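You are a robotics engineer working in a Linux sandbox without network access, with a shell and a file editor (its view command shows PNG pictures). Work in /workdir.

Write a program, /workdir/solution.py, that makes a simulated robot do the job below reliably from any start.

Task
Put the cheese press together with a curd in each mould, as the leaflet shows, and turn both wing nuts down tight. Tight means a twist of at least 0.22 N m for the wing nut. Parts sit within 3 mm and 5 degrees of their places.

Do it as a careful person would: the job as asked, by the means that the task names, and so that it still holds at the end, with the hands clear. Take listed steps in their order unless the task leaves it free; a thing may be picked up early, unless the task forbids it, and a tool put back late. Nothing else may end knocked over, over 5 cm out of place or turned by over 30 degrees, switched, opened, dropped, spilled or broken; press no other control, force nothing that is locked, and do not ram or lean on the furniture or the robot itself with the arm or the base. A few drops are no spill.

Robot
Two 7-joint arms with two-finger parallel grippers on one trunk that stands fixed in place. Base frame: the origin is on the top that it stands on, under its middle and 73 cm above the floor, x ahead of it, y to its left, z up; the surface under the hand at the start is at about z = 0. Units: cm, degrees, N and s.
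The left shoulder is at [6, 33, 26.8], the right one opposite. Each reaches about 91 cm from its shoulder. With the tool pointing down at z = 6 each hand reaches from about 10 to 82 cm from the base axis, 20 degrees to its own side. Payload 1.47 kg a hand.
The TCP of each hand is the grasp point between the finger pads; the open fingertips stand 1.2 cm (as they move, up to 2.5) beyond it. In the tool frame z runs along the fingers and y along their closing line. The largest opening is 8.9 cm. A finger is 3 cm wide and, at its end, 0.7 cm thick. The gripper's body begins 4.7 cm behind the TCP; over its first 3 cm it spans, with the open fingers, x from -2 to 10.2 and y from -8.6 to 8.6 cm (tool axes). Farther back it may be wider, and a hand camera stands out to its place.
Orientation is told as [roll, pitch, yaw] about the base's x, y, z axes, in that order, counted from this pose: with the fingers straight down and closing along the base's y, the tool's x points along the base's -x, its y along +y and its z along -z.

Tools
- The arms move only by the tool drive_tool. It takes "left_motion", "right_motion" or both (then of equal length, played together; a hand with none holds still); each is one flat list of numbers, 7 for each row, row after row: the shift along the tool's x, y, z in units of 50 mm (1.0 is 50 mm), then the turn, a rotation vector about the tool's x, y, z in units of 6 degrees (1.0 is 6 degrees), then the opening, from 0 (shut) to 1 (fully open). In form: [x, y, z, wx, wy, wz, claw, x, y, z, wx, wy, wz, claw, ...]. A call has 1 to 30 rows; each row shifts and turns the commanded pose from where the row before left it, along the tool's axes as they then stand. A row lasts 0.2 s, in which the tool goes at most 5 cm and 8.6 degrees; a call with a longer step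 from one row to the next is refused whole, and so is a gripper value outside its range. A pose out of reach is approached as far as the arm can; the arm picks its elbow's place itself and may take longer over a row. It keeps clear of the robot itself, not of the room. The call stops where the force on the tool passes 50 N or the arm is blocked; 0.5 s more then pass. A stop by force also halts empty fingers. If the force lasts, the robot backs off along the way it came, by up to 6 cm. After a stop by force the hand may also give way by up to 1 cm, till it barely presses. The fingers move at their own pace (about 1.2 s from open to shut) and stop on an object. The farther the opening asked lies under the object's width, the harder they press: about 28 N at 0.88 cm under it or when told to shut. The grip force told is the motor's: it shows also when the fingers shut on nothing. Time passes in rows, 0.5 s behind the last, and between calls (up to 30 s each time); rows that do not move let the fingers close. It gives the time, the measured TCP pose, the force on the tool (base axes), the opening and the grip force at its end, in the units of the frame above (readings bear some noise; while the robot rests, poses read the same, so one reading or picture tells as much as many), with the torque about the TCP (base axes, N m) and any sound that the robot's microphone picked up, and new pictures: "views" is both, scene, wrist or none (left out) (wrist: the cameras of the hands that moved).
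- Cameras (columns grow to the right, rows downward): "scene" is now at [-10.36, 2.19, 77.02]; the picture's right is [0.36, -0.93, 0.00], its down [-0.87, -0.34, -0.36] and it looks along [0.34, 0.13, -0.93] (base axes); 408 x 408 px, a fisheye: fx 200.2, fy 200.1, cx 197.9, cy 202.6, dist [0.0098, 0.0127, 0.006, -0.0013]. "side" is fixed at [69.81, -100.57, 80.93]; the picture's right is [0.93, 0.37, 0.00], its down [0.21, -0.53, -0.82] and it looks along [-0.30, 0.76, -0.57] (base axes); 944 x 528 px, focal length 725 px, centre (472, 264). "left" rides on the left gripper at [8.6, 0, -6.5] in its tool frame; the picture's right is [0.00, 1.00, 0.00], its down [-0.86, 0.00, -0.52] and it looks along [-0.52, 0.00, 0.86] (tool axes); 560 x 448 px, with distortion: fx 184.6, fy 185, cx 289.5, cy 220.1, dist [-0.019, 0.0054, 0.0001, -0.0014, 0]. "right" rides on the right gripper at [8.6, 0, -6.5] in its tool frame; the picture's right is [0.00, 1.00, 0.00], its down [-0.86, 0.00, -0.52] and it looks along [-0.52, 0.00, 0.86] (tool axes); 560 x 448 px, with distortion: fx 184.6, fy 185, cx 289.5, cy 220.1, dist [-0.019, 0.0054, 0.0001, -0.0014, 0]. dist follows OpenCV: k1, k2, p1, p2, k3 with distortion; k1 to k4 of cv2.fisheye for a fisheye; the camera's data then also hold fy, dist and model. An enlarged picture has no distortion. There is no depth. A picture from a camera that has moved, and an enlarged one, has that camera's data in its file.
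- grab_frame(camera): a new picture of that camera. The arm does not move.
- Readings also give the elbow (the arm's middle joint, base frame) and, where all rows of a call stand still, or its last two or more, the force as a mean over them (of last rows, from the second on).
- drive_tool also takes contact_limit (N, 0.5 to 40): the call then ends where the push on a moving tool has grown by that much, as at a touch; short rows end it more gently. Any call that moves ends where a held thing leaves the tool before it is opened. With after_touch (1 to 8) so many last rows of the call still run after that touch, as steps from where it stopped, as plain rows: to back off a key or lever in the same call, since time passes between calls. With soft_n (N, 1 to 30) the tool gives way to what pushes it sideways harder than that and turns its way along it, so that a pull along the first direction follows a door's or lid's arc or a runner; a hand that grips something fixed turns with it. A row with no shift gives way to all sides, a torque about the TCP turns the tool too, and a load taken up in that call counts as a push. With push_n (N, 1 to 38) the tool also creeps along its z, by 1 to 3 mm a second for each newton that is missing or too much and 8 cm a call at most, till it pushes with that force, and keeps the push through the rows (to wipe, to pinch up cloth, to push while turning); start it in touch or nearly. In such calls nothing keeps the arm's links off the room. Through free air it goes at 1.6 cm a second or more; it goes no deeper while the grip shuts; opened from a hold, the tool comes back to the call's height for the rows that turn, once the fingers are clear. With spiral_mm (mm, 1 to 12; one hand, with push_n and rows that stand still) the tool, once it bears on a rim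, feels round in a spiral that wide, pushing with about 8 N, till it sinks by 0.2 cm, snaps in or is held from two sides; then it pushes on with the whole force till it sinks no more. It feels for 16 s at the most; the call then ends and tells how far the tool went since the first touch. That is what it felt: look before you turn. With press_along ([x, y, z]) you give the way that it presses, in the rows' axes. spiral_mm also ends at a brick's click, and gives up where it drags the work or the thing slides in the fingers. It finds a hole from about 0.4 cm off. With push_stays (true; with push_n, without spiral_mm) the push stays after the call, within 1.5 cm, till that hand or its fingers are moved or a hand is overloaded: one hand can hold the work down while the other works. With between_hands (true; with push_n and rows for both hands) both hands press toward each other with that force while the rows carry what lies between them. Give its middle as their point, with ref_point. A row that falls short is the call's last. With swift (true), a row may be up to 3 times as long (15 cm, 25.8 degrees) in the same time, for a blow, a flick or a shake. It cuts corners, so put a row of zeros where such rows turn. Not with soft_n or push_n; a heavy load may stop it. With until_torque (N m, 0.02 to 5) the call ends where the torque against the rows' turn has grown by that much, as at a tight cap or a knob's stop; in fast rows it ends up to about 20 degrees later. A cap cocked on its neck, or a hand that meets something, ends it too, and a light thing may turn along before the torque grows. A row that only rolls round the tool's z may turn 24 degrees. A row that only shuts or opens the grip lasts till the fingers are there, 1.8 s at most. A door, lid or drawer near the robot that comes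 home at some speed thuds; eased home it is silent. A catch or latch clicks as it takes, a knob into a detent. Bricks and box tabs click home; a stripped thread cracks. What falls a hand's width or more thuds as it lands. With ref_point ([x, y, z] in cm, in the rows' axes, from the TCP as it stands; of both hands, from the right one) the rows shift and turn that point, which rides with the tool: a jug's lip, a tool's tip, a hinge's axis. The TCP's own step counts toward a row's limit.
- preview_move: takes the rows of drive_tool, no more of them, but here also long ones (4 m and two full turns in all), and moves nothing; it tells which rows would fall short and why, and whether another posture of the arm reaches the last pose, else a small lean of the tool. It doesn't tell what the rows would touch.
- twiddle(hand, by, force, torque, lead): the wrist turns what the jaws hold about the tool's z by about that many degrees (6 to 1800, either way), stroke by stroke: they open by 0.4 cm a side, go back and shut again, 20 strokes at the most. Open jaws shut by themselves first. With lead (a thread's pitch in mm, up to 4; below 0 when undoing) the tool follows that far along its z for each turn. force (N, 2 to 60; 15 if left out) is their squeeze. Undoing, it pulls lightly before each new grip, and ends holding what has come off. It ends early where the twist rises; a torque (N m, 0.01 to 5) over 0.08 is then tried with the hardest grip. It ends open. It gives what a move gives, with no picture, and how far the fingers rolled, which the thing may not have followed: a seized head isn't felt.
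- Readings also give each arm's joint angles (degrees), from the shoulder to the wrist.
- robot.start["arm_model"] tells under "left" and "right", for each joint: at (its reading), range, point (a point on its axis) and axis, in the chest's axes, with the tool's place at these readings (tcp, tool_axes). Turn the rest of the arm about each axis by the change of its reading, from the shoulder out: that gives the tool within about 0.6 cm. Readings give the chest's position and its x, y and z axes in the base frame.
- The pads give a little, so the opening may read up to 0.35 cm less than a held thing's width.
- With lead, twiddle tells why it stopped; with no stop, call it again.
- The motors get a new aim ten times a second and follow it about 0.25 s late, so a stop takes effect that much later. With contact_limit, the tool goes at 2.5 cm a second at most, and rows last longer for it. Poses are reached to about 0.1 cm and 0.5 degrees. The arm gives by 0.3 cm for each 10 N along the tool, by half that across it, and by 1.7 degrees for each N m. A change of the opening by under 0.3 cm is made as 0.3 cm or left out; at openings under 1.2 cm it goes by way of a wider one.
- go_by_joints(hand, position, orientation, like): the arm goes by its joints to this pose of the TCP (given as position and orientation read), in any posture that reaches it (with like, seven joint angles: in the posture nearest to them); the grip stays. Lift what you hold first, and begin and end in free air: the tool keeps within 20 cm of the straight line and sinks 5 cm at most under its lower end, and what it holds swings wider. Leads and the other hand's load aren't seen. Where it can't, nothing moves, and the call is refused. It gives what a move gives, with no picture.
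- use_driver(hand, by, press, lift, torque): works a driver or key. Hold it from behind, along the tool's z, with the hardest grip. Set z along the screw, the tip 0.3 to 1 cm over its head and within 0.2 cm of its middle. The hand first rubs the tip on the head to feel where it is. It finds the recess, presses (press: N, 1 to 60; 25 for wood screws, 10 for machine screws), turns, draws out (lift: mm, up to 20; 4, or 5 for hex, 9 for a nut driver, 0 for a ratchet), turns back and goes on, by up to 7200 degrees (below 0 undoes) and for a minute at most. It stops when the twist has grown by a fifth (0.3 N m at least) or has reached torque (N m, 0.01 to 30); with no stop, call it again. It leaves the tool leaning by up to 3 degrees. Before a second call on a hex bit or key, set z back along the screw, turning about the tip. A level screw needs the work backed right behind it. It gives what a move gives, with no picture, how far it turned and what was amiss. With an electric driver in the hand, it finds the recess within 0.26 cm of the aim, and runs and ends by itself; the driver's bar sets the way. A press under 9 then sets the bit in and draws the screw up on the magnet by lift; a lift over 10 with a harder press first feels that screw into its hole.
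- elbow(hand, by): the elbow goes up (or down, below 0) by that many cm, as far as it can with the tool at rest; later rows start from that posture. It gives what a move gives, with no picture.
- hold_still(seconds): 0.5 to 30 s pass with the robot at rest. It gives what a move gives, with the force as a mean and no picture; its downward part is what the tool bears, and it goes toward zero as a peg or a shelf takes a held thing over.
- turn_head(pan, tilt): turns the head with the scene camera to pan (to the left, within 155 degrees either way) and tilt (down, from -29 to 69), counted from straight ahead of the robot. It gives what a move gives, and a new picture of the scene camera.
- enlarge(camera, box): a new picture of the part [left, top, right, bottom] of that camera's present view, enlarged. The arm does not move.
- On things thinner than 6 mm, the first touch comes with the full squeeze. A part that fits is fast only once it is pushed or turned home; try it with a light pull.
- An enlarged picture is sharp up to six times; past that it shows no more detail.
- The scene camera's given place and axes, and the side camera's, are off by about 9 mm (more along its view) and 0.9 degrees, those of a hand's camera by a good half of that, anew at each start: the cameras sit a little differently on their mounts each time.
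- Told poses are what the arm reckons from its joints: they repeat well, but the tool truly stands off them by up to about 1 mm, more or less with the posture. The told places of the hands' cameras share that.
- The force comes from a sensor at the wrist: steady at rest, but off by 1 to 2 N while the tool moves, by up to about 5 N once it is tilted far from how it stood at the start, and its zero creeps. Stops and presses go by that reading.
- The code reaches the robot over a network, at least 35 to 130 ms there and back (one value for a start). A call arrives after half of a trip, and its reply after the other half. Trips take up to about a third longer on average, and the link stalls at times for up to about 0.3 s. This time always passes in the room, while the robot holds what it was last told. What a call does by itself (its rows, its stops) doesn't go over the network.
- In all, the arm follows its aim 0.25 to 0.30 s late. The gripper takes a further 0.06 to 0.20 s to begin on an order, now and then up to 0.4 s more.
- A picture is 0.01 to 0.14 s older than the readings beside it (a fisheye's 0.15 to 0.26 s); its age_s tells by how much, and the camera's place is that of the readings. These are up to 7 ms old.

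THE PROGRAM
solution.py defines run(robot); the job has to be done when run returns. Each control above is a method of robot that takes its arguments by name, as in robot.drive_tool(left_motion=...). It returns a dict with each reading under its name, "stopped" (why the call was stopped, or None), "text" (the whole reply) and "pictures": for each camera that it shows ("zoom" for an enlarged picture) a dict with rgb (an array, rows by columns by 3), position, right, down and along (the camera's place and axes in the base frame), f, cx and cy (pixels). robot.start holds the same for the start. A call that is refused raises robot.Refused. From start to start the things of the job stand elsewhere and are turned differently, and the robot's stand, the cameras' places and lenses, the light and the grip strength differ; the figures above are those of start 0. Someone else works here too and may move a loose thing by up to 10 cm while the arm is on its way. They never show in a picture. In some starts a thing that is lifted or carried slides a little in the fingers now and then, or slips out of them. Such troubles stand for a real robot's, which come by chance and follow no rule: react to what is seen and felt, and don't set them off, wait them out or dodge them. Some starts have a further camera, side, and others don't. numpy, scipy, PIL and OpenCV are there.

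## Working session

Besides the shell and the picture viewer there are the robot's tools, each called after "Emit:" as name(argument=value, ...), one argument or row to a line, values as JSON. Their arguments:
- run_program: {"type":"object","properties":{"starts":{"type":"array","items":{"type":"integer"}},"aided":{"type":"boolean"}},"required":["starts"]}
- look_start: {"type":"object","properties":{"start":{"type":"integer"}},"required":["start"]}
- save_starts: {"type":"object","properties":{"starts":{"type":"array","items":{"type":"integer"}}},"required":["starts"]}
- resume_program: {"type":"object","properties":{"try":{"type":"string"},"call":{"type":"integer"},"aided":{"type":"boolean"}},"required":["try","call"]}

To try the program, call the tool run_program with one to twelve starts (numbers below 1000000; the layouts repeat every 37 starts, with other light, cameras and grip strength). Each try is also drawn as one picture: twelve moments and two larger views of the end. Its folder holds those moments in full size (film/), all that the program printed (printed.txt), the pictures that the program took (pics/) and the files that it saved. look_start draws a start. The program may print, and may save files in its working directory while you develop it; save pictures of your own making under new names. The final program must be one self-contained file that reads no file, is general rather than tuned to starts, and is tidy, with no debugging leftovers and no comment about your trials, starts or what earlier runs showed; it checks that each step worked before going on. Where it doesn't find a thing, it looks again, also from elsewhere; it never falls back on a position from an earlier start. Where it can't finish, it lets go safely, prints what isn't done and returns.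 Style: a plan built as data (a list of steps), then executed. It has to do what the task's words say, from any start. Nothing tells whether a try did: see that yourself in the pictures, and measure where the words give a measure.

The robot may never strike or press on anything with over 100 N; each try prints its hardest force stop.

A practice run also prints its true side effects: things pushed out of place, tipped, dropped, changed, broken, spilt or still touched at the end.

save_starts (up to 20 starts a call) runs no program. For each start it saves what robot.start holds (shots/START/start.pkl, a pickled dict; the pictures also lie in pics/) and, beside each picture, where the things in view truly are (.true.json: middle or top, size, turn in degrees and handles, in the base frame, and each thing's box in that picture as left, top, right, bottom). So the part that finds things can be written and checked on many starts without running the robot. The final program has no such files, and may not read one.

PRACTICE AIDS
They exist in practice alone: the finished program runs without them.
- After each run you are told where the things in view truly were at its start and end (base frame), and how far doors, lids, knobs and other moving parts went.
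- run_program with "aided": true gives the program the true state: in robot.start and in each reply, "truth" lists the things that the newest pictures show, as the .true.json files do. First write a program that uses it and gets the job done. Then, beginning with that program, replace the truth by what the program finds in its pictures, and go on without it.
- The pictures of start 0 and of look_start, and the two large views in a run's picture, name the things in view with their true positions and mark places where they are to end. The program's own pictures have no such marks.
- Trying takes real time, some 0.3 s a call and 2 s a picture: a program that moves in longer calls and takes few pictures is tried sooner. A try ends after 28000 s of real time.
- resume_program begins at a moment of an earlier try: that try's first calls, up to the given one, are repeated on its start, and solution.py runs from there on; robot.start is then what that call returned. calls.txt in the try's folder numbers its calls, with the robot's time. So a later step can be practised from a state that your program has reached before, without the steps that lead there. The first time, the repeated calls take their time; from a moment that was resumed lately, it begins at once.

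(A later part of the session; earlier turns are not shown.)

```bash
cd /workdir; cat src/a_geometry.py src/b_kit.py
```

```text
"""Puts the cheese press together as its leaflet shows and turns both wing nuts down tight.

Units are cm, degrees and N. A pose is a 4 x 4 matrix in the robot's base frame.
"""
import collections
import contextlib
import functools
import heapq
import itertools
from dataclasses import dataclass, replace

import cv2
import numpy as np
from scipy import ndimage
from scipy.optimize import least_squares
from scipy.spatial import ConvexHull
from scipy.spatial.distance import cdist
from scipy.spatial.transform import Rotation

# ---------------------------------------------------------------- geometry

X, Y, Z = np.eye(3)


def turn(vector):
    """Rotation matrix (or matrices) of a rotation vector in degrees."""
    return Rotation.from_rotvec(vector, degrees=True).as_matrix()


def turn_vector(matrix):
    return Rotation.from_matrix(matrix).as_rotvec(degrees=True)


def pose(place=(0, 0, 0), axes=np.eye(3)):
    result = np.eye(4)
    result[:3, :3], result[:3, 3] = axes, place
    return result


def spin(vector):
    return pose(axes=turn(vector))


def inverse(frame):
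    return pose(-frame[:3, :3].T @ frame[:3, 3], frame[:3, :3].T)


def carry(frame, points):
    return np.asarray(points) @ frame[:3, :3].T + frame[:3, 3]


def unit(vectors):
    return vectors / np.maximum(np.linalg.norm(vectors, axis=-1, keepdims=True), 1e-12)


def wrap(angle):
    return (angle + 180) % 360 - 180


def heading(vector):
    return np.degrees(np.arctan2(vector[1], vector[0]))


def swing(start, end):
    """Rotation vector of the shortest turn that takes one direction to another."""
    axis = np.cross(start, end)
    return unit(axis) * np.degrees(np.arctan2(np.linalg.norm(axis), np.dot(start, end)))


def lean(frame):
    """Angle between a frame's z and the vertical."""
    return np.degrees(np.arccos(np.clip(frame[2, 2], -1, 1)))


def differences(frames):
    """Shift and turn from each pose to the next, in the axes of the former."""
    steps = np.linalg.inv(frames[:-1]) @ frames[1:]
    return np.c_[steps[:, :3, 3], turn_vector(steps[:, :3, :3])]


def alike(first, second, distance, angle):
    miss = differences(np.array([first, second]))[0]
    return np.linalg.norm(miss[:3]) < distance and np.linalg.norm(miss[3:]) < angle


class Convex:
    """The convex hull of some corners, less some convex holes."""

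    def __init__(self, corners, holes=()):
        self.corners, self.holes = np.asarray(corners, float), holes
        planes = np.unique(ConvexHull(self.corners).equations.round(6), axis=0)
        self.normals, self.offsets = planes[:, :3].T, planes[:, 3]

    def distance(self, points):
        gap = (points @ self.normals + self.offsets).max(-1)
        for hole in self.holes:
            gap = np.maximum(gap, -hole.distance(points))
        return gap

    def span(self, points, rays, grow):
        """How far along each ray it enters and leaves the hull."""
        height = points @ self.normals + self.offsets - grow
        slope = rays @ self.normals
        slope[np.abs(slope) < 1e-9] = 1e-9
        crossing = -height / slope
        return (np.maximum(np.where(slope < 0, crossing, -1e9).max(1), 0),
                np.minimum(np.where(slope > 0, crossing, 1e9).min(1), 1))

    def hides(self, points, eye, grow):
        rays = eye - points
        enter, leave = self.span(points, rays, grow)
        hidden = leave > enter
        for hole in self.holes:
            hole_enter, hole_leave = hole.span(points, rays, -grow)
            hidden &= (hole_enter > enter) | (hole_leave < leave)
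        return hidden


def box(xs, ys, zs, holes=()):
    return Convex(list(itertools.product(xs, ys, zs)), holes)


def circle(radius, z, x=0.0, count=24):
    angle = np.arange(count + 1) * 2 * np.pi / count
    return np.c_[x + radius * np.cos(angle), radius * np.sin(angle), np.full(count + 1, z)]


def drum(radius, low, high, x=0.0, holes=()):
    return Convex(np.r_[circle(radius, low, x), circle(radius, high, x)], holes)


def rectangle(half_x, half_y, z, x=0.0):
    return np.array([[x + a * half_x, b * half_y, z] for a, b in ((1, 1), (-1, 1), (-1, -1), (1, -1), (1, 1))])


class Shape:
    """A rigid thing: its solids, and the edges that show in a picture.

    paths are polylines, rings are (radius, z, x) and walls are upright cylinders (radius, low, high, x).
    """

    def __init__(self, solids, paths=(), rings=(), walls=(), step=0.5):
        self.solids, self.step = solids, step
        points, tangents, radii = [np.zeros((0, 3))], [np.zeros((0, 3))], []

        def add_line(start, end, radius):
            count = max(1, round(np.linalg.norm(end - start) / step))
            points.append(start + np.outer((np.arange(count) + 0.5) / count, end - start))
            tangents.append(np.tile(unit(end - start), (count, 1)))
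            radii.extend([radius] * count)

        for path in paths:
            for start, end in zip(path, path[1:]):
                add_line(start, end, 0)
        for radius, z, x in rings:
            ring = circle(radius, z, x, max(16, round(2 * np.pi * radius / step)))[:-1]
            points.append(ring)
            tangents.append(unit(np.cross(Z, ring - x * X)))
            radii.extend([0] * len(ring))
        for radius, low, high, x in walls:
            for side in (-1, 1):
                add_line(np.array([x, 0, low]), np.array([x, 0, high]), side * radius)
        self.points, self.tangents, self.radii = np.vstack(points), np.vstack(tangents), np.array(radii)
        self.corners = np.vstack([solid.corners for solid in solids])
        self.middle = (self.corners.min(0) + self.corners.max(0)) / 2
        self.reach = np.linalg.norm(self.corners - self.middle, axis=1).max()

    def outline(self, eye):
        """The edge points, with those of the walls put on their silhouettes as seen from eye."""
        toward = (eye - self.points) * [1, 1, 0]
        share = np.clip(self.radii / np.maximum(np.linalg.norm(toward, axis=1), 1e-6), -1, 1)[:, None]
        toward = unit(toward)
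        return self.points + self.radii[:, None] * (share * toward + np.sqrt(1 - share ** 2) * np.cross(Z, toward))

    def distance(self, points):
        return np.min([solid.distance(points) for solid in self.solids], axis=0)

    def hides(self, points, eye, grow):
        return np.any([solid.hides(points, eye, grow) for solid in self.solids], axis=0)

    def layer(self, inner, outer, count):
        """Points that lie between two distances from the surface."""
        low, high = self.corners.min(0) - outer, self.corners.max(0) + outer
        points = np.random.default_rng(0).uniform(low, high, (60000, 3))
        gap = np.concatenate([self.distance(batch) for batch in np.split(points, 30)])
        return points[(gap > inner) & (gap < outer)][:count]

    def probes(self):
        """A few points within the shape, a few just outside it, and a few on its edges."""
        edges = self.points[self.radii == 0]
        return self.layer(-1.0, -0.03, 90), self.layer(0.5, 1.1, 90), edges[::max(1, len(edges) // 50)]


# ---------------------------------------------------------------- the kit and the hand
# A part's origin is the middle of its underside; its x runs along its length.

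RODS, MOULDS = (-14.2, 14.2), (0.0, -6.7, 6.7)
BASE_TOP, RECESS_FLOOR, ROD_TOP = 2.55, 2.1, 18.45
PLAIN_TIP = 1.1         # how far a nut slides onto a rod before the thread takes it
LEAD = 0.125            # how far it goes down in one turn
HUB = 1.72              # the diameter of a nut's hub
WING_LAG = 21           # by how much the wings trail the pads that hold the hub
ROUND_THE_WINGS = 5.8   # the opening at which the fingers pass round a nut
FLOOR = 0.4             # thickness of the pan's and the moulds' floors
STEMS_TOP = RECESS_FLOOR + 2 * FLOOR + 4.2 + 7.2
NUT_SEAT = STEMS_TOP + 1.8 + 0.5
MAT_HALF, MAT_TOP = (43, 16), 1.0
DOWN = np.diag([-1.0, 1.0, -1.0])
FULL_OPENING = 8.9


def slab(half_x, half_y, height, holes=()):
    return box((-half_x, half_x), (-half_y, half_y), (0, height), holes)


def base_shape():
    recess = box((-11.9, 11.9), (-5.17, 5.17), (RECESS_FLOOR, 4))
    return Shape([slab(16.5, 6.5, BASE_TOP, [recess]), *(drum(0.4, BASE_TOP, ROD_TOP - 0.1, x) for x in RODS)],
                 [rectangle(16.5, 6.5, BASE_TOP), rectangle(16.5, 6.5, 0), rectangle(11.9, 5.17, BASE_TOP)],
                 [(radius, z, x) for x in RODS for radius, z in ((0.3, ROD_TOP), (0.4, ROD_TOP - 0.15))],
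                 [(0.4, 8, ROD_TOP - 0.15, x) for x in RODS])


def pan_shape():
    return Shape([slab(11.75, 5, 2, [box((-11.45, 11.45), (-4.7, 4.7), (FLOOR, 3))])],
                 [rectangle(11.75, 5, 2), rectangle(11.75, 5, 0), rectangle(11.45, 4.7, 2)])


def holder_shape():
    tabs = (-10.68, 10.68)
    return Shape([slab(11.25, 4.5, 1, [drum(3, -1, 2, x) for x in MOULDS]),
                  *(box((x - 0.45, x + 0.45), (-2.5, 2.5), (1, 3.4)) for x in tabs)],
                 [rectangle(11.25, 4.5, 1), rectangle(11.25, 4.5, 0), *(rectangle(0.4, 2.45, 3.3, x) for x in tabs)],
                 [(3, z, x) for x in MOULDS for z in (0, 1)])


def bar_shape(half_width, height, holes):
    return Shape([slab(16, half_width, height, [drum(radius, -1, height + 1, x) for radius, x in holes])],
                 [rectangle(16, half_width, z) for z in (0, height)],
                 [(radius, z, x) for radius, x in holes for z in (0, height)])


def tube_shape(radius, bore, height, floor=-1.0, step=0.4):
    rings = [(radius, 0, 0), (radius, height, 0), (bore, height, 0)] + [(bore, 0, 0)] * (floor < 0)
    return Shape([drum(radius, 0, height, 0, [drum(bore, floor, height + 1)])], [], rings,
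                 [(radius, 0, height, 0)], step)


def curd_shape(flattened=1.0):
    rings = [circle(radius, z, count=32) * [1, flattened, 1] for radius, z in ((2, 0.02), (2.35, 0.4), (2.35, 3.8), (2, 4.18))]
    return Shape([Convex(np.vstack(rings))], rings, [], [(2.35 * flattened, 0.4, 3.8, 0)], 0.4)


def plunger_shape():
    return Shape([drum(2.45, 0, 1.4), Convex(np.r_[circle(0.8, 1.4), circle(0.8, 6.8), circle(0.5, 7.2)])], [],
                 [(2.45, 0.1, 0), (2.45, 1.4, 0), (0.8, 6.8, 0), (0.5, 7.2, 0)],
                 [(2.45, 0.1, 1.4, 0), (0.8, 2.2, 6.8, 0)], 0.4)


def nut_shape():
    wing = np.array([(0.75, 0.24), (1.81, 0.52), (2.3, 1.32), (2.2, 2.2), (1.51, 2.28), (0.75, 1.28)])
    faces = [[np.c_[side * wing[:, 0], np.full(6, y), wing[:, 1]] for y in (-0.13, 0.13)] for side in (-1, 1)]
    return Shape([drum(0.86, 0, 1.23, 0, [drum(0.41, -1, 2)]), *(Convex(np.vstack(pair)) for pair in faces)],
                 faces[0] + faces[1], [(radius, z, 0) for radius in (0.86, 0.41) for z in (0, 1.23)],
                 [(0.86, 0, 1.23, 0)], 0.2)


@dataclass(frozen=True)
class Pinch:
    """A place to take a part by. Unless frame turns it, the hand comes from above and closes along the part's y."""
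    middle: tuple
    width: float
    depths: tuple                       # how far past the middle the fingertips may go, best first
    pitches: tuple = (0,)               # how far the hand may lean about the closing line
    frame: tuple = (0, 0, 0)
    squeeze: float = 1.0                # how far under the width the fingers are told to close
    aside: float = 0.95                 # how far off the pads' middle a leaning hand may take it
    askew: float = 0.0                  # how far a lying part may be rolled out of line with the fingers
    scoops: bool = False                # the fingertips have to close right on the surface
    makeshift: bool = False             # only good for shifting the part to where it can be taken better


@dataclass(frozen=True, eq=False)
class Kind:
    name: str
    shape: Shape
    colour: str = ""
    count: int = 1
    pinches: tuple = ()
    round: bool = False                 # the same however it is turned about its z
    flips: bool = False                 # the same upside down
    drop: float = 0.0                   # how far above its seat it may be let go
    squeezed: Shape = None              # its shape between the fingers, if it is soft

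    @property
    def long(self):
        return self.shape.reach > 10


def bar_pinches(width, height):
    """By the middle; else nearer an end, or by what stands above the mat if the bar lies right beside it."""
    middle = Pinch((0, 0, height / 2), width, (height / 2 - 0.27, 0.05, -0.2))
    upper_edges = replace(middle, depths=(height / 2 - MAT_TOP - 0.13,), scoops=True)
    others = (middle, 3.5), (middle, 6.5), (middle, 9), (upper_edges, 0), (upper_edges, 5), (middle, 11.5)
    return middle, *(replace(pinch, middle=(x, 0, height / 2), makeshift=True) for pinch, x in others)


ANY_PITCH = (0, 15, 30, 45, 57)
LENGTHWISE, ENDWISE = (0, 0, 90), (90, 0, 0)
MAT = Kind("mat", Shape([slab(*MAT_HALF, MAT_TOP)], [rectangle(*MAT_HALF, MAT_TOP)], step=1.0))
BASE = Kind("base", base_shape(), "brown")
PAN = Kind("pan", pan_shape(), "blue", 1, (Pinch((0, 4.85, 1.4), 0.3, (0.75, 0.4)),), drop=0.4)
HOLDER = Kind("mould holder", holder_shape(), "pale", 1,
              (Pinch((0, 0, 0.6), 8.0, (0.3,), frame=LENGTHWISE), Pinch((3.35, 0, 0.6), 1.3, (0.3,), frame=LENGTHWISE)))
MOULD = Kind("mould", tube_shape(2.9, 2.6, 6.5, FLOOR), "grey", 3,
             (Pinch((0, 0, 4.8), 5.8, (1.2, 0.5), ANY_PITCH), Pinch((0, 0, 2.5), 5.8, (0.8,), (90, 135))), True)
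CURD = Kind("curd", curd_shape(), "cream", 3, (Pinch((0, 0, 3.2), 4.7, (0.5,), ANY_PITCH, squeeze=0.65),),
            True, True, 3.9, curd_shape(0.91))
PLUNGER = Kind("plunger", plunger_shape(), "pale", 3,
               (Pinch((0, 0, 5.5), 1.6, (1.0, 0.4), ANY_PITCH), Pinch((0, 0, 4.2), 1.6, (0.7, 0.3), (75, 90, 105))), True)
SPACER = Kind("spacer", tube_shape(1.0, 0.45, 8), "red", 2,
              (Pinch((0, 0, 7), 2.0, (0.9, 0.3), ANY_PITCH), Pinch((0, 0, 4.5), 2.0, (0.7, 0.3), (33, 45, 57, 90))),
              True, True, 3.6)
GUIDE_BAR = Kind("guide bar", bar_shape(2.0, 1.4, [(0.47, x) for x in RODS] + [(0.95, x) for x in MOULDS]), "pale", 1,
                 bar_pinches(4.0, 1.4), flips=True)
PRESS_BAR = Kind("press bar", bar_shape(1.6, 1.8, [(0.47, x) for x in RODS]), "dark", 1,
                 bar_pinches(3.2, 1.8), flips=True)
WASHER = Kind("washer", tube_shape(1.4, 0.45, 0.5, step=0.25), "grey", 2,
              (Pinch((0, 0, 0.25), 2.8, (0.5, 0.13), (0, 15)),), True, True, 0.9)
WING_TIPS = Pinch((0, 0, 1.4), 4.6, (0.9, 0.6), (0, 135), LENGTHWISE)
NUT = Kind("wing nut", nut_shape(), "brass", 2,
           (WING_TIPS, Pinch((0, 0, 1.4), 4.6, (0.72, 0.55, 0.4), (90, 120), LENGTHWISE, aside=0.6, askew=21, scoops=True),
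            Pinch((0, 0, 1.14), 2.28, (0.72, 0.55), (0,), ENDWISE, askew=21),
            Pinch((1.75, 0, 1.4), 0.3, (0.7,), (33, 45, 57, 90))))
PARTS = (PAN, HOLDER, GUIDE_BAR, PRESS_BAR, MOULD, CURD, PLUNGER, SPACER, NUT, WASHER)

# To keep clear of: the arms' columns, the head's mast, the idle hand, and the leaflet on its stand (in the mat's frame).
COLUMN = Kind("column", Shape([drum(6.8, 0, 22)]))
MAST = Kind("mast", Shape([drum(5.6, 0, 4), box((-4.5, 4.5), (-4, 4), (0, 11)), box((-10, 7.5), (-2.7, 2.7), (5, 13)),
                           Convex(np.r_[rectangle(2, 2, 12), rectangle(2, 2, 62, -14)])]))
IDLE_HAND = Kind("hand", Shape([drum(12, -3, 35)]))
LEAFLET = Kind("leaflet", Shape([Convex([(x, y, z) for x in (-20, 24) for y, z in ((-17.3, 0), (-40, 0), (-32.7, 27))])]))

CAMERA = pose((8.6, 0, -6.5), turn(Y * -31.13) @ turn(Z * 90))
FINGER_ENDS = Shape([box((-1.2, 1.2), (4.6 * side, 5 * side), (-2, 1)) for side in (-1, 1)],
                    [np.array(path) * [1, side, 1] for side in (-1, 1)
                     for path in ([(1.53, 5.1, -0.3), (1.53, 5.1, 1.14), (1.53, 4.7, 1.14)],
                                  [(1.2, 4.44, 1.12), (-1.35, 4.44, 1.12), (-1.35, 4.44, -2)])], step=0.12)


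def fingertip(opening):
    """How far beyond the TCP the fingers end; they swing on links."""
    return np.sqrt(5.5 ** 2 - (opening / 2 - 0.9) ** 2) - 3.0


def block_surface(near, far, step):
    """Points all over the block between two rectangles (x from, x to, y from, y to, z)."""
    sizes = np.maximum(near[1] - near[0], far[1] - far[0]), max(near[3] - near[2], far[3] - far[2]), near[4] - far[4]
    grid = np.array(list(itertools.product(*(np.linspace(0, 1, 1 + int(np.ceil(size / step))) for size in sizes))))
    u, v, w = grid[((grid == 0) | (grid == 1)).any(1)].T
    x0, x1, y0, y1, z = (np.outer(1 - w, near) + np.outer(w, far)).T
    return np.c_[x0 + u * (x1 - x0), y0 + v * (y1 - y0), z]


@functools.cache
def hand_model(opening):
    """The gripper in its tool frame: its shape, points on it, and the room that each point needs."""
    pad, tip = opening / 2, fingertip(opening)
    elbow = 4.8 + 0.85 * pad
    finger = [((-1.5, 1.5, pad, pad + 0.65, tip), (-1.5, 1.5, pad, pad + 0.65, tip - 3.8), 0.5, 0.0),
              ((-1, 1, pad, pad + 1.25, tip - 1.4), (-1.3, 1.3, pad, pad + 1.6, tip - 4.3), 0.7, 0.1),
              ((-0.8, 0.8, pad, pad + 2, tip - 4), (-0.8, 0.8, 2, elbow, -6), 0.7, 0.3),
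              ((-0.8, 0.8, 4, elbow, -6), (-0.8, 0.8, 4, 5, -9), 0.7, 0.3)]
    blocks = [(block_surface(near, far, step) * [1, side, 1], room) for near, far, step, room in finger
              for side in (-1, 1)]
    blocks += [(block_surface(near, far, 0.9), 0.4) for near, far in (
        ((-2, 2.7, -5.1, 5.1, -4.7), (-3.75, 3.75, -5.1, 5.1, -15)),
        ((-5.5, -3, -1.6, 1.6, -7.5), (-5.5, -3, -1.6, 1.6, -11.5)))]
    shape = Shape([Convex(points) for points, _ in blocks])
    blocks += [(block_surface((7.2, 10.9, -1.5, 1.5, -5.4), (3, 10.9, -1.5, 1.5, -12), 0.9), 0.4),
               (np.outer(np.arange(-18, -29, -2), Z), 5.5)]
    return shape, np.vstack([points for points, _ in blocks]), np.concatenate([[room] * len(p) for p, room in blocks])
```

```bash
cd /workdir; cat src/c_fit.py
```

```text
# ---------------------------------------------------------------- pictures

TONE_SCALE = 1000


class View:
    """An undistorted picture, its camera, and the things known to stand in the way."""

    def __init__(self, picture, correction, side):
        left, _, right = np.linalg.svd(np.array([picture[k] for k in ("right", "down", "along")]).T)
        self.told = pose(picture["position"], left @ right)
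        self.rgb, self.side = picture["rgb"], side
        self.focal, self.centre = picture["f"], np.array([picture["cx"], picture["cy"]]) - 0.5
        self.tone = np.uint16(TONE_SCALE * cv2.GaussianBlur(np.sqrt(np.float32(self.rgb) + 8), (0, 0), 0.7))
        self.tool, self.hand, self.shares = self.told @ inverse(CAMERA), [], None
        self.correct(correction)

    def correct(self, correction):
        self.frame = self.told @ correction
        self.eye = self.frame[:3, 3]

    def project(self, points):
        local = (points - self.eye) @ self.frame[:3, :3]
        depth = np.maximum(local[..., 2], 1e-3)
        return local[..., :2] / depth[..., None] * self.focal + self.centre, depth

    def inside(self, pixels, margin=2):
        return ((pixels >= margin) & (pixels <= np.array(self.rgb.shape[1::-1]) - 1 - margin)).all(-1)

    def open_to(self, points, obstacles):
        """Which points are in the picture and hidden by none of the (shape, pose, growth) obstacles."""
        free = self.inside(self.project(points)[0])
        for shape, frame, grow in [*self.hand, *obstacles]:
            to_middle = carry(frame, shape.middle) - self.eye
            rays = unit(points - self.eye)
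            near = free & (np.linalg.norm(np.cross(rays, to_middle), axis=1) < shape.reach + 0.5)
            if near.any():
                back = inverse(frame)
                free[near] = ~shape.hides(carry(back, points[near]), carry(back, self.eye), grow)
        return free

    def edges_across(self, pixels, normals, reach):
        """The three strongest edges within reach pixels of each point: offsets and strengths."""
        step = max(0.7, reach / 14)
        offsets = np.arange(-np.ceil(reach / step) - 2, np.ceil(reach / step) + 3) * step
        line = pixels[:, None] + offsets[:, None] * normals[:, None]
        along = (normals[:, ::-1] * [1, -1])[:, None] * max(1.2, step)
        profile = sum(1.0 * cv2.remap(self.tone, np.float32(line + k * along), None, cv2.INTER_LINEAR,
                                      borderMode=cv2.BORDER_REPLICATE) for k in (-1, 0, 1)) / (3 * TONE_SCALE)
        slope = np.linalg.norm(profile[:, 2:] - profile[:, :-2], axis=2)
        before, peak, after = slope[:, :-2], slope[:, 1:-1], slope[:, 2:]
        strength = np.where((peak > before) & (peak >= after), peak, 0)
        place = offsets[2:-2] + step * (after - before) / np.maximum(2 * (2 * peak - before - after), 1e-6)
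        best = np.argsort(-strength, axis=1)[:, :3]
        return np.take_along_axis(place, best, 1), np.take_along_axis(strength, best, 1)


def match_edges(shape, frame, views, obstacles, reach):
    """For each visible edge point: it, the direction across its edge, the size of a pixel there, its say
    (less where edges crowd in the picture), and the distances to the picture's edges nearby with their strengths."""
    found = []
    for view in views:
        points = carry(frame, shape.outline(carry(inverse(frame), view.eye)))
        seen = view.open_to(points, [(shape, frame, -0.03), *obstacles])
        if seen.sum() < 4:
            continue
        points, tangents = points[seen], shape.tangents[seen] @ frame[:3, :3].T
        pixels, depth = view.project(points)
        normals = unit(view.project(points + 0.01 * tangents)[0] - pixels)[:, ::-1] * [1, -1]
        size = depth / view.focal
        across = np.c_[normals, -((pixels - view.centre) * normals).sum(1) / view.focal] @ view.frame[:3, :3].T
        offsets, strengths = view.edges_across(pixels, normals, max(2.5, reach / np.median(size)))
        apart = cdist(pixels, pixels, "sqeuclidean") * (size[:, None] / (0.4 * shape.step)) ** 2
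        say = 1.1 / np.exp(-0.5 * np.minimum(apart, 30, dtype=np.float32)).sum(1)
        found.append((points, across, size, say, offsets * size[:, None], strengths))
    return [np.concatenate(column) for column in zip(*found)]


@dataclass
class Fit:
    pose: np.ndarray
    support: float          # the share of the visible edges that were found
    count: int              # the number of visible edge points
    colour: float = 1.0     # the share of the visible surface that has the right colour

    @property
    def trust(self):
        return self.support * self.colour * min(1, self.count / 30)

    @property
    def close_trust(self):
        """The same from close by, where the hand's shadow dulls the colours."""
        return self.support * self.colour ** 0.4 * min(1, self.count / 20)


def fit_edges(shape, frame, views, obstacles=(), play=(2, 2, 2, 20, 20, 20), axes=np.eye(3), pivot=None, reach=0.6):
    """Moves a shape until its edges lie on those of the pictures.

    play is how far it is expected to shift (cm) and turn (degrees) along and about axes through its point pivot.
    """
    start, basis, pivot = frame, np.kron(np.eye(2), axes), shape.middle if pivot is None else pivot
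    stiffness = basis @ np.diag(1 / np.r_[play[:3], np.radians(play[3:])] ** 2) @ basis.T
    support, count = 0.0, 0
    for width in [w for w in (2, 1.2, 0.8, 0.6, 0.4, 0.3) if w <= reach] + [0.2, 0.12]:
        matches = match_edges(shape, frame, views, obstacles, width)
        if not matches:
            return Fit(start, 0.0, 0)
        points, across, size, say, offsets, strengths = matches
        middle = carry(frame, pivot)
        slopes = np.c_[across, np.cross(points - middle, across)]
        gone = np.r_[middle - carry(start, pivot), np.radians(turn_vector(frame[:3, :3] @ start[:3, :3].T))]
        trust = strengths ** 2 / (strengths ** 2 + 0.35 ** 2)
        step = np.zeros(6)
        for spread in np.linspace(0.6, 0.3, 6) * width:
            misses = offsets - (slopes @ step)[:, None]
            weights = trust * np.sqrt(strengths) * np.exp(-0.5 * (misses / np.hypot(spread, 0.5 * size)[:, None]) ** 2)
            weights = weights * (say / (weights.sum(1) + 0.3) / (0.06 ** 2 + (1.5 * size) ** 2))[:, None]
            step = np.linalg.solve(slopes.T * weights.sum(1) @ slopes + stiffness,
                                   slopes.T @ (weights * offsets).sum(1) - stiffness @ gone)
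        frame = pose(middle + step[:3], turn(np.degrees(step[3:]))) @ pose(-middle) @ frame
        close = np.abs(offsets - (slopes @ step)[:, None]) < np.hypot(0.05, 0.8 * size)[:, None]
        support, count = np.average((trust * close).max(1), weights=say), round(say.sum())
    return Fit(frame, support, count)


def find_fingers(view):
    """Where in its own frame a hand's camera sees the middle between the open fingers, or None."""
    view.hand = []
    guesses = [view.tool @ pose(shift) for shift in itertools.product((-0.8, 0, 0.8), (-0.6, 0, 0.6), (-1, 0, 1))]
    fit = max((fit_edges(FINGER_ENDS, guess, [view], play=(1, 1, 1, 0.5, 0.5, 0.5)) for guess in guesses),
              key=lambda fit: fit.support)
    note("fingers", differences(np.array([view.tool, fit.pose]))[0], fit.support, fit.count)  # dev
    return carry(inverse(view.frame) @ fit.pose, FINGER_ENDS.middle) if fit.support > 0.65 else None


def calibrate(views, fingers):
    """How a hand's camera truly sits on its mount, from where it sees the fingers and the features that its pictures share."""
    def mount(values):
        if fingers is None:
            return pose(values[:3], turn(values[3:]))
        return pose(carry(inverse(CAMERA), FINGER_ENDS.middle), turn(values[3:])) @ pose(-fingers)

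    sift, matcher = cv2.SIFT_create(900, contrastThreshold=0.008, enable_precise_upscale=True), cv2.BFMatcher()
    features = []
    for view in views:
        keys, descriptors = sift.detectAndCompute(cv2.cvtColor(view.rgb, cv2.COLOR_RGB2GRAY), None)
        rays = np.c_[(np.array([key.pt for key in keys]) - view.centre) / view.focal, np.ones(len(keys))]
        above_hand = rays[:, 1] < 0.16
        features.append((unit(rays[above_hand]), descriptors[above_hand]))
    pairs = [(i, j, features[i][0][best.queryIdx], features[j][0][best.trainIdx])
             for i, j in itertools.combinations(range(len(views)), 2)
             for best, second in matcher.knnMatch(features[i][1], features[j][1], k=2)
             if best.distance < 0.75 * second.distance]
    if len(pairs) < 40:
        return mount(np.zeros(6))
    first, second, first_rays, second_rays = map(np.array, zip(*pairs))
    told = np.array([view.told for view in views])

    def misses(values, kept, spread):
        frames = told @ mount(values)
        baseline = frames[second, :3, 3] - frames[first, :3, 3]
        ray_a = np.einsum("nij,nj->ni", frames[first, :3, :3], first_rays)
        ray_b = np.einsum("nij,nj->ni", frames[second, :3, :3], second_rays)
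        plane_a, plane_b = np.cross(baseline, ray_a), np.cross(baseline, ray_b)
        pixels = (plane_a * ray_b).sum(1) / np.sqrt((plane_a ** 2 + plane_b ** 2).sum(1)) * views[0].focal
        return np.r_[pixels[kept] / spread, values / 0.6]

    values, everything = np.zeros(6), np.ones(len(pairs), bool)
    for limit in (10, 4, 2, 1.2):
        kept = np.abs(misses(values, everything, 1)[:-6]) < limit
        values = least_squares(misses, values, args=(kept, limit / 4), loss="cauchy").x
    return mount(values)
```

```bash
cd /workdir; cat src/d_find.py src/e_arm.py
```

```text
# ---------------------------------------------------------------- finding things

# Colours as seen beside the mat's green: log red/green, log blue/green and log brightness, with their spreads.
COLOURS = {"green": ((0, 0, 0), (0.08, 0.06, 0.4)),
           "table": ((0.58, -0.16, 0.14), (0.05, 0.07, 0.22)),
           "brown": ((0.63, -0.15, 0.13), (0.05, 0.07, 0.22)),
           "dark": ((0.58, -0.06, -0.3), (0.08, 0.07, 0.3)),
           "pale": ((0.49, -0.14, 0.58), (0.05, 0.06, 0.33)),
           "cream": ((0.36, 0.04, 0.75), (0.05, 0.05, 0.35)),
           "grey": ((0.33, 0.14, 0.6), (0.05, 0.05, 0.5)),
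           "blue": ((0.1, 0.35, 0), (0.14, 0.11, 0.6)),
           "red": ((1.15, 0.03, -0.4), (0.27, 0.15, 0.5)),
           "brass": ((0.58, -0.7, 0.1), (0.13, 0.27, 0.7))}


@dataclass(eq=False)
class Thing:
    kind: Kind
    pose: np.ndarray
    placed: bool = False

    @property
    def middle(self):
        return carry(self.pose, self.kind.shape.middle)

    def distance(self, points):
        return self.kind.shape.distance(carry(inverse(self.pose), points))


def as_obstacles(things):
    return [(thing.kind.shape, thing.pose, 0.08) for thing in things]


def is_green(rgb):
    red, green, blue = np.moveaxis(rgb.astype(np.float32), -1, 0)
    return (green > 1.18 * red + 2) & (green > 1.02 * blue)


def colour_shares(view):
    """For each colour, how surely (0 to 255) each pixel has it; and under "edge", how surely an edge runs there."""
    if view.shares is None:
        rgb = cv2.GaussianBlur(view.rgb, (0, 0), 0.8).astype(np.float32)
        green = is_green(rgb)
        mat = np.median(rgb[green], axis=0) if green.mean() > 0.01 else rgb.mean() * np.array([0.5, 0.72, 0.6])
        logs = np.log((rgb + 4) / (mat + 4))
        features = np.stack([logs[..., 0] - logs[..., 1], logs[..., 2] - logs[..., 1], logs[..., 1]], -1)
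        odds = {name: (1 + (((features - np.float32(mean)) / np.float32(spread)) ** 2).sum(-1) / 4) ** -3.5
                for name, (mean, spread) in COLOURS.items()}
        best = np.max(list(odds.values()), axis=0) + 1e-3
        view.shares = {name: np.uint8(255.9 * odds[name] / best) for name in odds}
        slope = sum(cv2.Sobel(view.tone, cv2.CV_32F, *way, scale=1 / TONE_SCALE) ** 2 for way in ((1, 0), (0, 1))).sum(-1)
        view.shares["edge"] = np.uint8(255.9 * cv2.GaussianBlur(slope / (slope + 25), (0, 0), 1.0))
    return view.shares


def find_mat(views):
    """The pose of the mat, roughly, or None if the pictures do not show all of it."""
    grid = np.stack(np.meshgrid(np.arange(0, 85, 0.5), np.arange(-100, 100, 0.5), MAT_TOP, indexing="ij"), -1)[:, :, 0]
    green = np.any([is_green(cv2.remap(cv2.GaussianBlur(view.rgb, (0, 0), 1), np.float32(view.project(grid)[0]),
                                       None, cv2.INTER_LINEAR)) for view in views], axis=0)
    green = ndimage.binary_opening(green)
    labels, count = ndimage.label(ndimage.binary_dilation(green, iterations=8))
    if count == 0:
        return None
    green &= labels == 1 + np.argmax(ndimage.sum(green, labels, range(1, count + 1)))
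    middle, sides, angle = cv2.minAreaRect(np.float32(grid[green][:, :2]))
    if np.abs(np.sort(sides)[::-1] / 2 - MAT_HALF).max() > 3:
        return None
    return pose((*middle, 0), turn(Z * ((angle + 90 * (sides[1] > sides[0])) % 180)))


def floor_under(mat, points):
    return MAT_TOP * (np.abs(carry(inverse(mat.pose), points)[..., :2]) < MAT_HALF).all(-1)


class Hull:
    """A box of space that tells, for each colour, how well all pictures agree on that colour at each place."""

    CELL = 0.4

    def __init__(self, views, low, high, colours, things=()):
        self.low = np.asarray(low, float)
        axes = [np.arange(a, b, self.CELL, dtype=np.float32) for a, b in zip(low, high)]
        self.places = np.stack(np.meshgrid(*axes, indexing="ij"), -1)
        flat = self.places.reshape(len(axes[0]), -1, 3)
        colours = {*colours, "edge"}
        sums = {colour: np.zeros(flat.shape[:2], np.float32) for colour in colours}
        counts = np.full(flat.shape[:2], 0.7, np.float32)
        for view in views:
            pixels = np.array([np.float32(view.project(row)[0]) for row in flat])
            clear = np.ones(view.rgb.shape[:2], np.float32)
            for shape, frame, _ in [*view.hand, *as_obstacles(things)]:
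                for solid in shape.solids:
                    outline = np.clip(view.project(carry(frame, solid.corners))[0], -3000, 3000)
                    cv2.fillConvexPoly(clear, cv2.convexHull(np.int32(outline)), 0.15 * (frame is not view.tool))
            counts += cv2.remap(clear, pixels, None, cv2.INTER_NEAREST)
            for colour in colours:
                evidence = clear * np.log1p(np.float32(colour_shares(view)[colour]) / 32) / np.log(9)
                sums[colour] += cv2.remap(np.float32(evidence), pixels, None, cv2.INTER_LINEAR)
        self.volumes = {colour: np.pad((sums.pop(colour) / counts).reshape(self.places.shape[:3])[1:-1, 1:-1, :-1] ** 2,
                                       ((1, 1), (1, 1), (0, 1))) for colour in colours}
        for thing in things:
            self.carve(thing)

    def cells(self, points):
        return tuple(np.clip(np.rint((points[..., k] - self.low[k]) / self.CELL).astype(int), 0, size - 1)
                     for k, size in enumerate(self.places.shape[:3]))

    def carve(self, thing, colours=None):
        """Forgets what a thing accounts for."""
        corners = carry(thing.pose, thing.kind.shape.corners)
        low, high = self.cells(corners.min(0) - 0.6), self.cells(corners.max(0) + 0.6)
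        region = tuple(slice(a, b + 1) for a, b in zip(low, high))
        taken = thing.distance(self.places[region]) < 0.5
        for colour in self.volumes.keys() - {"edge"} if colours is None else colours:
            self.volumes[colour][region][taken] = 0

    def guesses(self, kind, mat, random):
        """Poses in which a part would fill its colour well: bred from many ways for it to stand or lie."""
        volume, shape = self.volumes[kind.colour], kind.shape
        inner, outer, rim = (points - shape.middle for points in shape.probes)
        edges = self.volumes["edge"] * ndimage.maximum_filter(volume, 3)
        radii = np.sqrt((inner ** 2).sum(1).mean() - (inner ** 2).mean(0)) + 0.3

        def spread(points, places, axes):
            return places[:, None] + points @ axes.transpose(0, 2, 1)

        def settle(places, axes, share):
            low = spread(rim, places, axes)
            height = (low[..., 2] - floor_under(mat, low)).min(1)
            return places - np.outer(height * ((random.random(len(places)) < share) | (height < 0)), Z)

        def merit(places, axes):
            return (volume[self.cells(spread(inner, places, axes))].mean(1)
                    - 0.8 * volume[self.cells(spread(outer, places, axes))].mean(1)
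                    + 2 * edges[self.cells(spread(rim, places, axes))].mean(1))

        count = 5000
        weights = np.maximum(volume - ndimage.uniform_filter(volume, (25, 25, 1)), 0) ** 3 * ndimage.maximum_filter(edges, 5)
        weights = weights.ravel().astype(float) + 1e-15
        seeds = self.places.reshape(-1, 3)[random.choice(len(weights), count, p=weights / weights.sum())]
        axes = (turn(np.outer(random.uniform(0, 360, count), Z))
                @ turn(np.outer(random.choice([0, 0, 0, 0, 20, -20, 90, 90, 110, 180], count), X)))
        places = settle(seeds - np.einsum("nij,nj->ni", axes, random.choice(inner, count)), axes, 0.7)
        merits = np.concatenate(list(map(merit, np.split(places, 5), np.split(axes, 5))))
        for step in (1.5, 1.2, 1.0, 0.8, 0.6, 0.5, 0.4, 0.3, 0.25, 0.2):
            order = np.argsort(-merits)
            niches = np.c_[np.floor(places[order] / 4), np.rint(axes[order, :, 2])]
            best = order[np.sort(np.unique(niches, axis=0, return_index=True)[1])[:round(10 + 40 * step)]]
            parents = np.repeat(best, 30)
            sway = random.normal(0, step, (len(parents), 3)) * (random.random((len(parents), 3)) < 0.4)
            new_axes = axes[parents] @ turn(np.degrees(sway / radii))
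            new_places = settle(places[parents] + random.normal(0, step, (len(parents), 3)) * [0.7, 0.7, 0.4], new_axes, 0.5)
            places, axes = np.r_[places[best], new_places], np.r_[axes[best], new_axes]
            merits = np.r_[merits[best], merit(new_places, new_axes)]
        chosen = []
        for k in np.argsort(-merits)[:400]:
            if merits[k] > max(0.06, 0.6 * merits.max()) and all(
                    np.linalg.norm(places[k] - places[j]) > 2 or abs(axes[k, :, 2] @ axes[j, :, 2] - 1) > 0.15 for j in chosen):
                chosen.append(k)
        return [pose(places[k], axes[k]) @ pose(-shape.middle) for k in chosen[:6]]


def colour_match(kind, frame, views, obstacles):
    """The share of a part's visible surface that has its colour, if it stands so."""
    points, shares = carry(frame, kind.shape.probes[0]), [[0.5]]
    for view in views:
        columns, rows = np.rint(view.project(points[view.open_to(points, obstacles)])[0]).astype(int).T
        shares.append(np.sqrt((colour_shares(view)[kind.colour][rows, columns] + 0.3) / 255.3))
    return float(np.concatenate(shares).mean())


def turned_over(kind):
    return pose(kind.shape.middle) @ spin(X * 180) @ pose(-kind.shape.middle)


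def height_above_floor(kind, frame, mat):
    rim = carry(frame, np.r_[kind.shape.corners, kind.shape.probes[2]])
    return (rim[:, 2] - floor_under(mat, rim)).min()


def tidy(kind, frame, mat):
    """A measured pose made exact: right way up if the part has no top, upright and resting if it nearly is."""
    middle = kind.shape.middle
    if kind.flips and lean(frame) > 90:
        frame = frame @ turned_over(kind)
    if lean(frame) < 4 and abs(frame[2, 0]) * kind.shape.reach < 0.25:
        frame = pose(carry(frame, middle), turn(swing(frame[:3, 2], Z)) @ frame[:3, :3]) @ pose(-middle)
    height = height_above_floor(kind, frame, mat)
    return pose(-Z * height * (abs(height) < 0.35)) @ frame


def in_sight(views, point):
    """Whether at least two pictures take in a point."""
    return sum(view.inside(view.project(point)[0], 10) for view in views) > 1


def best_views(views, kind, frame, others):
    """The pictures that show a part best, all by one hand: the two arms differ by a millimetre or two."""
    if len(views) < 2:
        return views
    points, obstacles = carry(frame, kind.shape.probes[2]), as_obstacles(others)
    worth = {view: view.open_to(points, obstacles).mean() / np.sum((view.eye - points.mean(0)) ** 2) for view in views}
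    ranked = sorted(filter(worth.get, views), key=worth.get, reverse=True)
    by_hand = [[view for view in ranked if view.side == side][:6] for side in (-1, 1)]
    return max(by_hand, key=lambda group: sum(map(worth.get, group)))


def examine(kind, guess, views, others, **options):
    """Fits a part to the pictures near a guess, and checks its colour, which counts for less beside long edges."""
    views, obstacles = best_views(views, kind, guess, others), as_obstacles(others)
    fit = fit_edges(kind.shape, guess, views, obstacles, **options)
    return replace(fit, colour=colour_match(kind, fit.pose, views, obstacles) ** (0.4 if kind.long else 1))


def best_fit(kind, guesses, views, others, **options):
    """Tries guesses, the likeliest first, until one fits the same pictures well."""
    best, views = None, best_views(views, kind, guesses[0], others)
    for guess in guesses:
        fit = examine(kind, guess, views, others, **options)
        if best is None or fit.close_trust > best.close_trust + 0.05:
            best = fit
        if best.support > (0.82 if kind.long else 0.75) or best.count < 30:
            break
    return best


def slid(kind, frame):
    """A long part's pose shifted along its length: most of its edges would look the same there."""
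    return [frame @ pose(X * way * distance) for distance in np.arange(1, 11) for way in (1, -1) if kind.long]


def detect(kind, count, hull, views, mat, known):
    """Up to count more things of a kind, besides the known ones."""
    random, found = np.random.default_rng(len(known)), []
    for _ in range(count + 3):
        guesses = hull.guesses(kind, mat, random)
        if kind is MOULD:
            guesses += [guess @ turned_over(kind) for guess in guesses if lean(guess) > 60]
        rated = [examine(kind, guess, views, known + found, reach=0.8) for guess in guesses]
        DEBUG(kind, rated, guesses)  # dev
        before = len(found)
        for fit in sorted(rated, key=lambda fit: (0.3 - fit.trust) * fit.count):
            thing = Thing(kind, tidy(kind, fit.pose, mat))
            body = carry(thing.pose, kind.shape.probes[0])
            if (len(found) < count and fit.trust > 0.52 and height_above_floor(kind, thing.pose, mat) > -1.2
                    and all(np.mean(other.distance(body) < 0) < 0.1 for other in known + found)):
                found.append(thing)
                hull.carve(thing)
        if len(found) == count or not guesses:
            break
        if len(found) == before:
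            hull.carve(Thing(kind, guesses[0]), [kind.colour])
    return found


# ---------------------------------------------------------------- arms

class Trouble(Exception):
    """Something did not go as planned; the step may be tried again."""


class Lost(Trouble):
    """A thing has to be looked for, first near the place where it was last known."""

    def __init__(self, message, thing):
        super().__init__(message)
        self.kind, self.place = thing.kind, thing.middle


class Link:
    """The robot, and its newest readings."""

    def __init__(self, robot):
        self.robot, self.reply = robot, robot.start

    def call(self, control, **arguments):
        try:
            self.reply = getattr(self.robot, control)(**arguments)
        except self.robot.Refused as refusal:
            raise Trouble(f"{control} was refused: {refusal}") from refusal
        return self.reply["stopped"]


class Arm:
    """One arm with its gripper and camera.

    Its moves are laid out in coordinates of its own: distance and bearing from the shoulder, height,
    the tool's swing from the vertical (two numbers) and the wrist's twist.
    """

    TWIST_LIMIT = 155

    def __init__(self, link, name):
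        self.link, self.name = link, name
        self.side = 1 if name == "left" else -1
        self.shoulder = np.array([6, 33 * self.side, 26.8])
        self.correction = np.eye(4)
        self.lens = link.robot.start["pictures"][name]
        self.bias = View(self.lens, self.correction, self.side).tool[:3, 3] - self.read("position")
        self.aim, self.claw = self.pose, FULL_OPENING
        self.rest = self.frame(np.array([32, 55 * self.side, 38, 0, 0, 35 * self.side]))

    def read(self, what):
        return np.array(self.link.reply[f"{self.name}_{what}"], float)

    @property
    def pose(self):
        axes = Rotation.from_euler("xyz", self.read("orientation"), degrees=True).as_matrix() @ DOWN
        return pose(self.read("position") + self.bias, axes)

    @property
    def twist(self):
        return self.coordinates(self.aim)[5]

    def coordinates(self, frame):
        away = frame[:2, 3] - self.shoulder[:2]
        tilt = swing(Z, -frame[:3, 2])
        twist = wrap(heading(turn(-tilt) @ frame[:3, 0]) - heading(away))
        return np.array([np.hypot(*away), heading(away), frame[2, 3], tilt[0], tilt[1], twist])

    def frame(self, coordinates):
        distance, bearing, height, *tilt, twist = coordinates
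        place = self.shoulder * [1, 1, 0] + turn(Z * bearing) @ X * distance + Z * height
        return pose(place, turn([*tilt, 0]) @ turn(Z * (bearing + twist + 180)) @ DOWN)

    def between(self, start, end, step, turn_step=8.0):
        """The poses that lead from one pose to another; a long way bends round the shoulder."""
        first, last = self.coordinates(start), self.coordinates(end)
        if abs(first[5]) > self.TWIST_LIMIT + 10:
            wrist = self.side * self.read("joint angles")[6]
            first[5] = wrist + wrap(first[5] - wrist)
        if abs(last[5]) > self.TWIST_LIMIT + 10:
            last[5] = first[5] + wrap(last[5] - first[5])
        straight = np.linalg.norm(end[:3, 3] - start[:3, 3]) < 12

        def sample(count):
            shares = np.arange(count + 1) / count
            frames = np.array([self.frame(first + share * (last - first)) for share in shares])
            if straight:
                frames[:, :3, 3] = start[:3, 3] + np.outer(shares, end[:3, 3] - start[:3, 3])
            return frames

        shifts, turns = np.linalg.norm(differences(sample(10)).reshape(-1, 2, 3), axis=2).max(0)
        return list(sample(int(np.ceil(10.3 * max(shifts / step, turns / turn_step, 0.01))))[1:])

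    def path(self, way, step, turn_step=8.0, pause=1):
        frames = [self.aim]
        for target in way:
            if not np.allclose(target, frames[-1], atol=1e-4):
                frames += [frames[-1]] * pause * (len(frames) > 1) + self.between(frames[-1], target, step, turn_step)
        return frames

    def rows(self, frames, claw):
        steps = differences(np.array(frames)) / [5, 5, 5, 6, 6, 6]
        return {f"{self.name}_motion": np.c_[steps, np.full(len(steps), claw / FULL_OPENING)].ravel().tolist()}

    def reconciled(self, aim):
        """Rows count from the commanded pose, which is not told. Reckoned from the rows alone, it would drift."""
        error = turn_vector(self.pose[:3, :3] @ aim[:3, :3].T)
        return pose(self.pose[:3, 3], turn(0.3 * error) @ aim[:3, :3])

    def follow(self, frames, **options):
        """Drives along poses that begin with the present aim. Returns whether a touch asked for ended it."""
        for first in range(0, len(frames) - 1, 30):
            piece = frames[first:first + 31]
            stopped = self.link.call("drive_tool", **self.rows(piece, self.claw), **options)
            short = not alike(piece[-1], self.pose, 1.5, 6)
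            self.aim = self.pose if stopped or short or "push_n" in options else self.reconciled(piece[-1])
            if stopped and options and "left the tool" not in stopped:
                return True
            if stopped or short and "push_n" not in options:
                raise Trouble(f"the {self.name} hand did not get there: {stopped or 'it fell short'}")
        return False

    def move(self, *way, step=4.5, **options):
        return self.follow(self.path(way, step), **options)

    def roll(self, angle, step=23.0, **options):
        """Turns about the tool's own axis, clockwise as seen from above. Returns whether a twist ended it."""
        shares = np.linspace(0, 1, 1 + int(np.ceil(abs(angle) / step)))
        return self.follow([self.aim @ spin(Z * angle * share) for share in shares], **options)

    def grip(self, opening):
        self.claw = min(max(opening, 0), FULL_OPENING)
        for _ in range(2):
            with contextlib.suppress(Trouble):
                return self.follow([self.aim] * 2)

    def settle(self):
        """Waits for the fingers to come to rest: on a soft thing they work to and fro at first."""
        openings = []
        while len(openings) < 4 or np.ptp(openings[-4:]) > 0.13 and len(openings) < 14:
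            self.link.call("hold_still", seconds=0.5)
            openings.append(self.read("opening"))

    def untangle(self):
        """Goes to rest by the joints, in the arm's natural posture."""
        angles = Rotation.from_matrix(self.rest[:3, :3] @ DOWN).as_euler("xyz", degrees=True)
        self.link.call("go_by_joints", hand=self.name, position=self.rest[:3, 3].tolist(), orientation=angles.tolist(),
                       like=[-55, -35, 0, 125, 0, 90, 35])
        self.aim = self.pose

    def may_reach(self, frame):
        """A quick test that rules out poses beyond this arm, and those that would stretch it straight."""
        along = frame[:3, 2]
        flange = frame[:3, 3] - 24.7 * along - self.shoulder
        outward = unit(flange * [1, 1, 0])
        wrist = flange - 7.6 * unit(outward - along * (outward @ along))
        distance, bearing, *_, twist = self.coordinates(frame)
        return (abs(twist) <= self.TWIST_LIMIT and np.hypot(*flange[:2]) > 17 and np.linalg.norm(wrist) < 62.5
                and distance > 8 and abs(bearing) < 125)

    def forearm(self, frame):
        """Points along the wrist and the forearm, and the room that they need, for the arm picks its elbow's place."""
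        along = frame[:3, 2]
        flange = frame[:3, 3] - 24.7 * along
        inward = unit(self.shoulder + 10 * Z - flange)
        wrist = flange + 7.6 * unit(inward - along * (inward @ along))
        return wrist + np.outer((0, 7, 14, 21), inward), np.array([3.5, 3, 2.5, 2.5]) + 3.5 * np.hypot(*along[:2])

    def reaches(self, *way):
        if not all(map(self.may_reach, way)):
            return False
        for coarseness in (1, 2, 4, 8):
            frames = self.path(way, 8 * coarseness, 20 * coarseness, pause=0)
            if len(frames) <= 31:
                break
        try:
            return len(frames) < 2 or "fall short" not in self.link.robot.preview_move(**self.rows(frames, self.claw))["text"]
        except self.link.robot.Refused:
            return False

    def viewpoint(self, target, bearing, down, distance, above=15):
        """The tool pose that has the camera look at a target, which then shows above the picture's middle."""
        axes = turn(Z * bearing) @ turn(Y * (down - 58.9 - above)) @ DOWN
        eye = target - distance * turn(Z * bearing) @ turn(Y * down) @ X
        return pose(eye - axes @ CAMERA[:3, 3], axes)

    def picture(self, points):
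        """An enlarged picture that takes in these points, as far as the camera does, once the arm has come to rest."""
        self.link.call("hold_still", seconds=0.5)
        local = carry(inverse(self.pose @ CAMERA @ self.correction), points)
        pixels = local[:, :2] / np.maximum(local[:, 2:], 0.5) * self.lens["f"] + [self.lens["cx"], self.lens["cy"]]
        limit = np.array(self.lens["rgb"].shape[1::-1])
        low, high = np.clip(pixels.min(0), 0, limit), np.clip(pixels.max(0), 0, limit)
        half = limit * np.clip(((high - low) / limit).max() / 2, 1 / 12, 0.49)
        middle = np.clip((low + high) / 2, half, limit - half)
        reply = self.link.robot.enlarge(camera=self.name, box=np.r_[middle - half, middle + half].tolist())
        view = View(reply["pictures"]["zoom"], self.correction, self.side)
        view.hand = [(hand_model(round(float(self.read("opening")), 1))[0], view.tool, 0.12)]
        return view
```

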